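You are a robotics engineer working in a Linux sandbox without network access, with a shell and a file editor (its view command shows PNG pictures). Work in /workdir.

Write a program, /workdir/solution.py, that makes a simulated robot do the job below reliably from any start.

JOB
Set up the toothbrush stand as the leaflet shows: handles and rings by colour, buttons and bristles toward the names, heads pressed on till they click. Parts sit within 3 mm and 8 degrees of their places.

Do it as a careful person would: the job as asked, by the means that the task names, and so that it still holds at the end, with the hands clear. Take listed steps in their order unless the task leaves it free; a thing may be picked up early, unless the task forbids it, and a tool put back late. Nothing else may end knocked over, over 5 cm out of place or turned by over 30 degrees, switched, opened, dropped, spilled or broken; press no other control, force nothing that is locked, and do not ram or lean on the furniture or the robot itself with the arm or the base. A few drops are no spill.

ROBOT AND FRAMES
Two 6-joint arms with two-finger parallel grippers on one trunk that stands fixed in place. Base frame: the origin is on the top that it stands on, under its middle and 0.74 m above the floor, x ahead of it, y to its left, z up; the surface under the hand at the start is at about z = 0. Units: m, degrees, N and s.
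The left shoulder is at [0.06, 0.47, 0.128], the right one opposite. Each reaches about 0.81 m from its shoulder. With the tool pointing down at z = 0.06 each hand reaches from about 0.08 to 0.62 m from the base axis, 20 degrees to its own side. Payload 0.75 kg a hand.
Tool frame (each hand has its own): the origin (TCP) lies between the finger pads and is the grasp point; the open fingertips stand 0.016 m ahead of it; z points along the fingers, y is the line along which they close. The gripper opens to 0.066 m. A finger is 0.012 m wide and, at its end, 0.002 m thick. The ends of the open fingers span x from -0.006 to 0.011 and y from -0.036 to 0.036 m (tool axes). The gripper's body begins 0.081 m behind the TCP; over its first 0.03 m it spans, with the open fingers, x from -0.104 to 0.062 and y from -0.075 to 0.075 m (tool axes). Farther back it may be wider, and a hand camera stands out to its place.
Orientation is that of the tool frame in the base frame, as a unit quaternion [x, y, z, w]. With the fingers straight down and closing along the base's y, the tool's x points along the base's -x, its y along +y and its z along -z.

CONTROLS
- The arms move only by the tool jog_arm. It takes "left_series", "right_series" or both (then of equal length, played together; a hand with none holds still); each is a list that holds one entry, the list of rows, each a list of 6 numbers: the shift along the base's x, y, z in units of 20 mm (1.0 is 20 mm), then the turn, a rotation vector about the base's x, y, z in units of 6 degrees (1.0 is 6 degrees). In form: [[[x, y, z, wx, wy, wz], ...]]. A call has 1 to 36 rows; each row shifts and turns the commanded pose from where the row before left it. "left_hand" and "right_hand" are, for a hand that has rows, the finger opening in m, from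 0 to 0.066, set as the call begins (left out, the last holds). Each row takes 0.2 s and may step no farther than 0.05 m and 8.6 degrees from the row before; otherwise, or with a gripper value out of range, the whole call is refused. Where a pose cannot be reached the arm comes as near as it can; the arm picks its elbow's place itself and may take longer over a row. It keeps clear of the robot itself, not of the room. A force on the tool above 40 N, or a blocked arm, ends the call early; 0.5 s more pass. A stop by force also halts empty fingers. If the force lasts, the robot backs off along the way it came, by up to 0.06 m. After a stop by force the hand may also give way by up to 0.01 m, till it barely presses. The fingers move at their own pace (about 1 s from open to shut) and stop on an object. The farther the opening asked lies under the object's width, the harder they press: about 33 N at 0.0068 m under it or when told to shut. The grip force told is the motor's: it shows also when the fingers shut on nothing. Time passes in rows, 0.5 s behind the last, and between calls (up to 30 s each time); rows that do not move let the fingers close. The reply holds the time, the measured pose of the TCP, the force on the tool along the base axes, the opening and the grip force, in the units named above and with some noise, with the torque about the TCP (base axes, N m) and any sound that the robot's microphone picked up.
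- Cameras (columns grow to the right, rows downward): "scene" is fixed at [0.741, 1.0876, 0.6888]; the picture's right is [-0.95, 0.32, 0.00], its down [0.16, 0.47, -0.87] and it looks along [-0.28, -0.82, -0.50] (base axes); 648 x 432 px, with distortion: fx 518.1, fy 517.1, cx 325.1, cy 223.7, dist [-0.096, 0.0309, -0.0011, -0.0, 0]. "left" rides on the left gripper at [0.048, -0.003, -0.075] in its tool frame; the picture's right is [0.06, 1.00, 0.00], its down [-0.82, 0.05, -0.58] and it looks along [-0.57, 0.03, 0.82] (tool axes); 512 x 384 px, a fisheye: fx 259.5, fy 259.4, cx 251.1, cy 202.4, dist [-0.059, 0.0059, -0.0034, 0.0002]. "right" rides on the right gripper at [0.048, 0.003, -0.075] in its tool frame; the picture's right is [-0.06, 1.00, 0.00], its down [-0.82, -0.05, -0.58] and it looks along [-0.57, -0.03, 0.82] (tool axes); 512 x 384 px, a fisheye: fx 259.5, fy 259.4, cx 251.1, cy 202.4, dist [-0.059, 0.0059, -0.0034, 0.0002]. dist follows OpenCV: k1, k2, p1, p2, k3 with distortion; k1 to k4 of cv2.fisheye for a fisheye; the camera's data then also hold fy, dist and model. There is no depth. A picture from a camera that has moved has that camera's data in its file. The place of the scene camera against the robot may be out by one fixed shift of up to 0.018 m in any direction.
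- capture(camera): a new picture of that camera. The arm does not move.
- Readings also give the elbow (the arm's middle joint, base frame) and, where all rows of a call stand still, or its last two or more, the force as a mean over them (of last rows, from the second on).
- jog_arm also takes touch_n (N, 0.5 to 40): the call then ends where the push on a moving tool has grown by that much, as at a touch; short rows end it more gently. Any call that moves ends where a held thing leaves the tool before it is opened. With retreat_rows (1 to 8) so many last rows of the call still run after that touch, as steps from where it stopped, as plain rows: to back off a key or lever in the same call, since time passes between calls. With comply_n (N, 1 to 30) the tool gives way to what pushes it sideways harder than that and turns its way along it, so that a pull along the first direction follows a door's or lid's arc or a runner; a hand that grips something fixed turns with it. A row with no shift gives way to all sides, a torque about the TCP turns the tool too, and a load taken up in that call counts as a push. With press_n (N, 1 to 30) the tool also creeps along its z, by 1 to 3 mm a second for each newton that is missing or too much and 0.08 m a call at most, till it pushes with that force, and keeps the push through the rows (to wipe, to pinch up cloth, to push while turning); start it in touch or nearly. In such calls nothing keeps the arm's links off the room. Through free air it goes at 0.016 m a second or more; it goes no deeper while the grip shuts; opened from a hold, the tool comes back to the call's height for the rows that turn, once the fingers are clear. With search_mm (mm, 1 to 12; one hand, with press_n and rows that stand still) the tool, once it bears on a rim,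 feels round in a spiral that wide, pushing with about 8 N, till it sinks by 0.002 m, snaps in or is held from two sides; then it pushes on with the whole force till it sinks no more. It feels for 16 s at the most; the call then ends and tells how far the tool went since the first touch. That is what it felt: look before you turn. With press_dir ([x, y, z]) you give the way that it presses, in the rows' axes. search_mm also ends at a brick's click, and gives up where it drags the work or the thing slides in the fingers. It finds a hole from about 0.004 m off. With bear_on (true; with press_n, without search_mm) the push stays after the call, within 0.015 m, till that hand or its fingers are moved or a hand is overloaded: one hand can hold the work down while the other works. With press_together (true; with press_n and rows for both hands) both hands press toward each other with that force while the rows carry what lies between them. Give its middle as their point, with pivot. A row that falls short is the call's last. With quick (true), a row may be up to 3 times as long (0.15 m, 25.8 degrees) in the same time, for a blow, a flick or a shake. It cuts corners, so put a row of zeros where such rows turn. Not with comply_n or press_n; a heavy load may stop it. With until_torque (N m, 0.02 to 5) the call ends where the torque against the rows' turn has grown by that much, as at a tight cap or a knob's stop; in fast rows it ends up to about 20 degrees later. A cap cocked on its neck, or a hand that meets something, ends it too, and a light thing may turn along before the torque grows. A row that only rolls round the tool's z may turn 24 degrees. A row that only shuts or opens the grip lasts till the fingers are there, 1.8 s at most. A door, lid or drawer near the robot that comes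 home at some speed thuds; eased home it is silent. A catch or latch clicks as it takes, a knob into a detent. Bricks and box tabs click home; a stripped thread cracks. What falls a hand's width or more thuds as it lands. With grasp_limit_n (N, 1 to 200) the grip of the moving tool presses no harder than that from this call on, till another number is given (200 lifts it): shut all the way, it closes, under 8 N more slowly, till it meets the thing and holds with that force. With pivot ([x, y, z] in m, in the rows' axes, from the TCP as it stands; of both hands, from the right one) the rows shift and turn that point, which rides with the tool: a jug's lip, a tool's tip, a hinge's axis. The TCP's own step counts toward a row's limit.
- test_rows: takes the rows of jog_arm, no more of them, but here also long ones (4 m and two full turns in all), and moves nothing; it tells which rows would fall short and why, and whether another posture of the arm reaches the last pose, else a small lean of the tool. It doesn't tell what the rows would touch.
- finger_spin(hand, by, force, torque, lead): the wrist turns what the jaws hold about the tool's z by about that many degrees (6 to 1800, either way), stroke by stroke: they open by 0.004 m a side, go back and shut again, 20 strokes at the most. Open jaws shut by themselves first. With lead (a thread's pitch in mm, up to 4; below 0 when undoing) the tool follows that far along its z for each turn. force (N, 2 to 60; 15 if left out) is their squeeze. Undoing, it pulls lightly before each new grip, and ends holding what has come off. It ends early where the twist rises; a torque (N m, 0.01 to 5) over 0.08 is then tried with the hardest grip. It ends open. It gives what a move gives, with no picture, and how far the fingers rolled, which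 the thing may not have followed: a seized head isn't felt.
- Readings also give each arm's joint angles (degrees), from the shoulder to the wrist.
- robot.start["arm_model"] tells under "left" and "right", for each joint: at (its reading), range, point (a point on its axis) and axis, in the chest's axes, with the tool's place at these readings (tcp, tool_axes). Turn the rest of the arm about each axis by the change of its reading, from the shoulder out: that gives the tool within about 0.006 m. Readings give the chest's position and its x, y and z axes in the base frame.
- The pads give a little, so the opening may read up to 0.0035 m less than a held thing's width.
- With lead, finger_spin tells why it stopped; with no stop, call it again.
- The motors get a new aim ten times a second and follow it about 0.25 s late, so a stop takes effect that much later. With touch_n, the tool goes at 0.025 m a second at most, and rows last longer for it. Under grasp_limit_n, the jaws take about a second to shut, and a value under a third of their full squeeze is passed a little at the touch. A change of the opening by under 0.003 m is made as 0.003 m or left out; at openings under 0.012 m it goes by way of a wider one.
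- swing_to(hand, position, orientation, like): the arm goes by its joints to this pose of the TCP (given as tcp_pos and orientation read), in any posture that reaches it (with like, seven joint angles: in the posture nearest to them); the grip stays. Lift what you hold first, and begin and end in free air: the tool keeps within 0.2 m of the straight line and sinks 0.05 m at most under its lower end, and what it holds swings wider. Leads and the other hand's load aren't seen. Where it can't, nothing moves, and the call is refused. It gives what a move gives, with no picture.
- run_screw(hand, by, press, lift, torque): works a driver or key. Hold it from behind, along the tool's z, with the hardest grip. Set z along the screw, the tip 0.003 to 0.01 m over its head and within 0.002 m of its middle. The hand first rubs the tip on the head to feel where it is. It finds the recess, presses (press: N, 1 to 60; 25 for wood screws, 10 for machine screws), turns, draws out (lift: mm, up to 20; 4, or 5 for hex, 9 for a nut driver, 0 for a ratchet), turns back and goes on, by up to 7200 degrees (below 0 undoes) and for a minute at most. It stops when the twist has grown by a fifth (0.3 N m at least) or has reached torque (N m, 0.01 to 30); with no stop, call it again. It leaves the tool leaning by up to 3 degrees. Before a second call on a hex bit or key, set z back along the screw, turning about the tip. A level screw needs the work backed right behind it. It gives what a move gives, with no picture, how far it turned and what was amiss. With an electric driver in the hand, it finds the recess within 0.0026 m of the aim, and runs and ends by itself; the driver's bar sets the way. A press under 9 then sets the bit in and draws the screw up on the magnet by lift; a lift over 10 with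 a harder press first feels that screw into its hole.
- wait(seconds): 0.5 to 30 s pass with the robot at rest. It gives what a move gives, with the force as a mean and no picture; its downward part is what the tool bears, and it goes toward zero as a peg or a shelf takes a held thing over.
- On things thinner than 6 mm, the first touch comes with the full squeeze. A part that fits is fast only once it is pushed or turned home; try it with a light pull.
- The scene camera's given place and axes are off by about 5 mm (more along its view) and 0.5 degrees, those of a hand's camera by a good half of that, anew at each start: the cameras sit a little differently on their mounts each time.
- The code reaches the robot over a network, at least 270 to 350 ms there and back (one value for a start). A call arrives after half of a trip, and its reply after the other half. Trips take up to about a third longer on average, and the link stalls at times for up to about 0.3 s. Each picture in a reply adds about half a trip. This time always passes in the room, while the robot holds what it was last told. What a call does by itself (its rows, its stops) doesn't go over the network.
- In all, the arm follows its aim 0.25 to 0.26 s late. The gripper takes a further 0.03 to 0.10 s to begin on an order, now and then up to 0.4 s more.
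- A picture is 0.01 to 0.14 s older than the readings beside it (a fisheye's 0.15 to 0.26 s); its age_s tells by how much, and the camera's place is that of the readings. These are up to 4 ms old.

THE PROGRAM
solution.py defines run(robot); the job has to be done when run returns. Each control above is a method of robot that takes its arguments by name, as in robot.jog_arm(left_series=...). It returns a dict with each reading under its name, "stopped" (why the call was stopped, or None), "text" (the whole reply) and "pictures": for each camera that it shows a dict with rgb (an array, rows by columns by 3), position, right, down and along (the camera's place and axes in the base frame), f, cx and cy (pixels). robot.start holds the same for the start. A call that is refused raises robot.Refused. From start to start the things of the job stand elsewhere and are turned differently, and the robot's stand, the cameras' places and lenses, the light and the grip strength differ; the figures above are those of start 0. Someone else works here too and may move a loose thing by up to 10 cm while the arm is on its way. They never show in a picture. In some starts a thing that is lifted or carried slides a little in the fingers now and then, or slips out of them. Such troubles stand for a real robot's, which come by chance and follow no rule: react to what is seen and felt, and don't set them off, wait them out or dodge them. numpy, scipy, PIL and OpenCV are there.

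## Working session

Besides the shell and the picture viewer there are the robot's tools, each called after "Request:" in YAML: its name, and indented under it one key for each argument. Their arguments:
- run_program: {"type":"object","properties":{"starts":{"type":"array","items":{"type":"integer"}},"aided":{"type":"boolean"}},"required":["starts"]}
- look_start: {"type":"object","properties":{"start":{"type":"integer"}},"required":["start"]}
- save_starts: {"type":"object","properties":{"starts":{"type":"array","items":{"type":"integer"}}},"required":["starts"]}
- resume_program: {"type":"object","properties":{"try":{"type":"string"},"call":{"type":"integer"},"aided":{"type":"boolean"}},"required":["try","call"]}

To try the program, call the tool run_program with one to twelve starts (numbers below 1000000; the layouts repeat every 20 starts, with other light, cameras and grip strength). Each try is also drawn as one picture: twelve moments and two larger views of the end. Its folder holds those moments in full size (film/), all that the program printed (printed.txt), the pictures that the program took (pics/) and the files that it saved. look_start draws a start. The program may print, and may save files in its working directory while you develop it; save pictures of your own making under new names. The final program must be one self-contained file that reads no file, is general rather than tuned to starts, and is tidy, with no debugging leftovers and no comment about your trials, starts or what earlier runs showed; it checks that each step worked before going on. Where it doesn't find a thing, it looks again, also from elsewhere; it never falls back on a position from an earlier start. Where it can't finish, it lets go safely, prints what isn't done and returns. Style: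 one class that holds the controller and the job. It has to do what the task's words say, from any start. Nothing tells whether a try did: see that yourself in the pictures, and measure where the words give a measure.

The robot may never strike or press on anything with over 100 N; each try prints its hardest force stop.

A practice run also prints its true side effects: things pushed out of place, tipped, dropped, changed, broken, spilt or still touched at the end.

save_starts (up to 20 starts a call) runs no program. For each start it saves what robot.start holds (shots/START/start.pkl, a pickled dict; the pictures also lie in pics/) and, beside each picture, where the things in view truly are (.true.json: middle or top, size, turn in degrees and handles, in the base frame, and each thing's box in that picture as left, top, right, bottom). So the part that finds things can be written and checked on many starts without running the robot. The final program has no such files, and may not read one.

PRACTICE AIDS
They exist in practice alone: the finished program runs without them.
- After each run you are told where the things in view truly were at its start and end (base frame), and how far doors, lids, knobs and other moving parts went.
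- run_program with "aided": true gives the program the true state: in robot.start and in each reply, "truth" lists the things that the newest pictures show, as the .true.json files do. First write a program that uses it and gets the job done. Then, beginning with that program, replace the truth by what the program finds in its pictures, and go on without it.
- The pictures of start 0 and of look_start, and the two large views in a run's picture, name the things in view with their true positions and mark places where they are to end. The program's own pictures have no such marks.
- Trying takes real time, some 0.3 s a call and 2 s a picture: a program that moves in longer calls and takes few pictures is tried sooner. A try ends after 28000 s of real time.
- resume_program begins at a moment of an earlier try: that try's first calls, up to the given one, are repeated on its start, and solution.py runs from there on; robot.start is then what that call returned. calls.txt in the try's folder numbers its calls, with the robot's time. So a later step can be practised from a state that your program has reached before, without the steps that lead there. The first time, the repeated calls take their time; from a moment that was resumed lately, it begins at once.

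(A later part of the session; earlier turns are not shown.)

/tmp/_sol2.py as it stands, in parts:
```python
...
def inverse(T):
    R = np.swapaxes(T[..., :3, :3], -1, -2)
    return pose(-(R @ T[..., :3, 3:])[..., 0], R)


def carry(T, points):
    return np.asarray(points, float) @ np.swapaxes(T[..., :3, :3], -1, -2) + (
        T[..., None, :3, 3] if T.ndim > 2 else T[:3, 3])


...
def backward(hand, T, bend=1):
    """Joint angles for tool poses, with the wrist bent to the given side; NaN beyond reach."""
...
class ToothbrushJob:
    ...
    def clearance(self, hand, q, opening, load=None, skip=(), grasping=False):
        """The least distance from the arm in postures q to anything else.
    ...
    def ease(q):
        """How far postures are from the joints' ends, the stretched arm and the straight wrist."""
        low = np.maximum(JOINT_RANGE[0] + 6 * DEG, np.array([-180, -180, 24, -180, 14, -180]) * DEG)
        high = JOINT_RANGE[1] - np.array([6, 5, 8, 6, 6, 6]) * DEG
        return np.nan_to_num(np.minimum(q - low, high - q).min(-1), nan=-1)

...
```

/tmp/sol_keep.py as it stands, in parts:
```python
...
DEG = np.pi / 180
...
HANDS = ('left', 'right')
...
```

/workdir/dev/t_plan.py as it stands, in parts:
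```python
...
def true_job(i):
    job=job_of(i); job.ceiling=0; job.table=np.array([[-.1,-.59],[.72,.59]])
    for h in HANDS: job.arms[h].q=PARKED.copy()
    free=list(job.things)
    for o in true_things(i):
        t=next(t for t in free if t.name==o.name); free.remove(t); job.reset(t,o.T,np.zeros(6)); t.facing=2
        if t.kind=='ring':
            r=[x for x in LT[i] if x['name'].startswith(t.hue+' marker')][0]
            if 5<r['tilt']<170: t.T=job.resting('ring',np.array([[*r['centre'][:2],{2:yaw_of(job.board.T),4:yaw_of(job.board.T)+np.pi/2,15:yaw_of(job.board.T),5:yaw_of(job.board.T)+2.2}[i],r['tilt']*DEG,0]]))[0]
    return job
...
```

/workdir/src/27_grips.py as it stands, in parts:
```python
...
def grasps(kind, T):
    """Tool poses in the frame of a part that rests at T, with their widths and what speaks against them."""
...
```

```bash
cd /workdir && export OMP_NUM_THREADS=1 && cat > /tmp/a.py <<'E'
__name__='x'
exec(open('/workdir/dev/t_plan.py').read())
for i,c in ((2,'teal'),(4,'blue'),(15,'blue'),(5,'blue')):
    job=true_job(i); r=[t for t in job.rings if t.hue==c][0]
    G,w,a=grasps('ring',r.T); P=r.T@G
    for h in HANDS:
        q=backward(h,P); ok=(job.ease(q)>-.2)&(P[:,2,2]<-.5)
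        if ok.any(): print(i,h,[(round(np.arccos(-p[2,2])/DEG),round(e/DEG),round(c*1e3)) for p,e,c in zip(P[ok],job.ease(q[ok]),job.clearance(h,q[ok],.03,skip=[r],grasping=True))])
    print(P[P[:,2,2].argmin()].round(4), carry(inverse(job.board.T),P[P[:,2,2].argmin()][:3,3]))
E
python3 /tmp/a.py
```

```text
2 left [(0, 28, -7), (10, 30, -7), (20, 33, -8), (30, 26, -8), (40, 19, -8), (50, 14, -8), (50, 43, -10), (40, 39, -8), (30, 36, -8), (20, 33, -8), (10, 31, -7), (0, 29, -7)]
[[ 1.     -0.     -0.      0.1167]
 [-0.     -1.     -0.      0.241 ]
 [-0.      0.     -1.      0.0205]
 [ 0.      0.      0.      1.    ]] [-0.0655 -0.0208  0.0205]
4 left [(0, 24, -7), (10, 18, -7), (20, 12, -10), (30, 6, -8), (40, 2, -10), (50, -1, -8), (50, -1, -47), (40, 1, -42), (30, 6, -24), (20, 11, -10), (10, 17, -8), (0, 19, -7)]
[[ 0.      1.      0.     -0.042 ]
 [ 1.     -0.     -0.      0.2847]
 [-0.      0.     -1.      0.0205]
 [ 0.      0.      0.      1.    ]] [-0.0158  0.1352  0.0205]
15 right [(0, 35, -7), (10, 31, -7), (20, 24, -8), (30, 19, -8), (40, 16, -14), (50, 14, -41), (50, 28, -53), (40, 36, -66), (30, 43, -48), (20, 48, -27), (10, 43, -7), (0, 35, -7)]
[[ 1.     -0.     -0.      0.2567]
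 [-0.     -1.     -0.     -0.219 ]
 [-0.      0.     -1.      0.0205]
 [ 0.      0.      0.      1.    ]] [-0.065   0.1058  0.0205]
5 left [(37, 17, -7), (27, 28, -7), (17, 35, -6), (7, 42, -6), (3, 37, -7), (13, 23, -7), (23, 9, -7), (33, -7, -14), (43, -3, -13), (53, -8, -12), (53, -5, -17), (43, -2, -18), (33, -8, -18), (23, -5, -7), (13, -8, -7), (3, -8, -7), (7, -9, -6), (17, -9, -6), (27, -9, -7), (37, -9, -7)]
[[ 0.5877 -0.8085  0.0308  0.3047]
 [-0.8074 -0.5885 -0.0423  0.1612]
 [ 0.0523 -0.     -0.9986  0.0209]
 [ 0.      0.      0.      1.    ]] [-0.0558  0.1333  0.0209]
```

```bash
cd /workdir && export OMP_NUM_THREADS=1 && sed -i "s/for o in true_things(i):/for o in sorted(true_things(i),key=lambda o:o.kind=='ring'):/" dev/t_plan.py && python3 dev/t_plan.py 2 4 5 15
```

```text
2 9s h:R0(1.14) h:R15(1.50) h:R15(1.50) h:R30(1.42) r:L10(1.47) r:L10(1.47) r:L20(1.42) r:L60(0.35) h:L0(1.39) h:L40(0.72) h:L>30(1.00)R20(1.45) h:L>10(1.10)R10(1.50) c:L15(1.50)
4 12s h:R0(1.42) h:R30(1.42) h:R15(1.50) h:R0(1.42) r:L0(1.47) r:L0(1.47) r:L60(0.54) r:L30(1.37) h:L10(1.50) h:L>10(1.10)R10(1.50) h:L>30(1.00)R10(1.50) h:L>20(1.05)R10(1.47) c:L15(1.50)
5 5s h:R60(1.07) h:R30(0.84) h:R30(1.42) h:R30(1.42) r:L>30(0.92)R40(1.32) r:L60(0.74) r:L30(1.33) r:L20(1.42) h:L60c(0.41) h:L45c(0.61) h:L30c(0.35) h:L30c(0.70) c:L15(1.50)
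15 6s h:L0(1.42) h:R45(1.30) h:L15(1.50) h:R45(1.34) r:R-10(1.41) r:R50(0.55) r:R-10(1.42) r:R10(1.47) h:R>30(1.00)L10(1.50) h:R0(0.70) h:R10(1.50) h:R10(1.50) c:R15(1.50)
```

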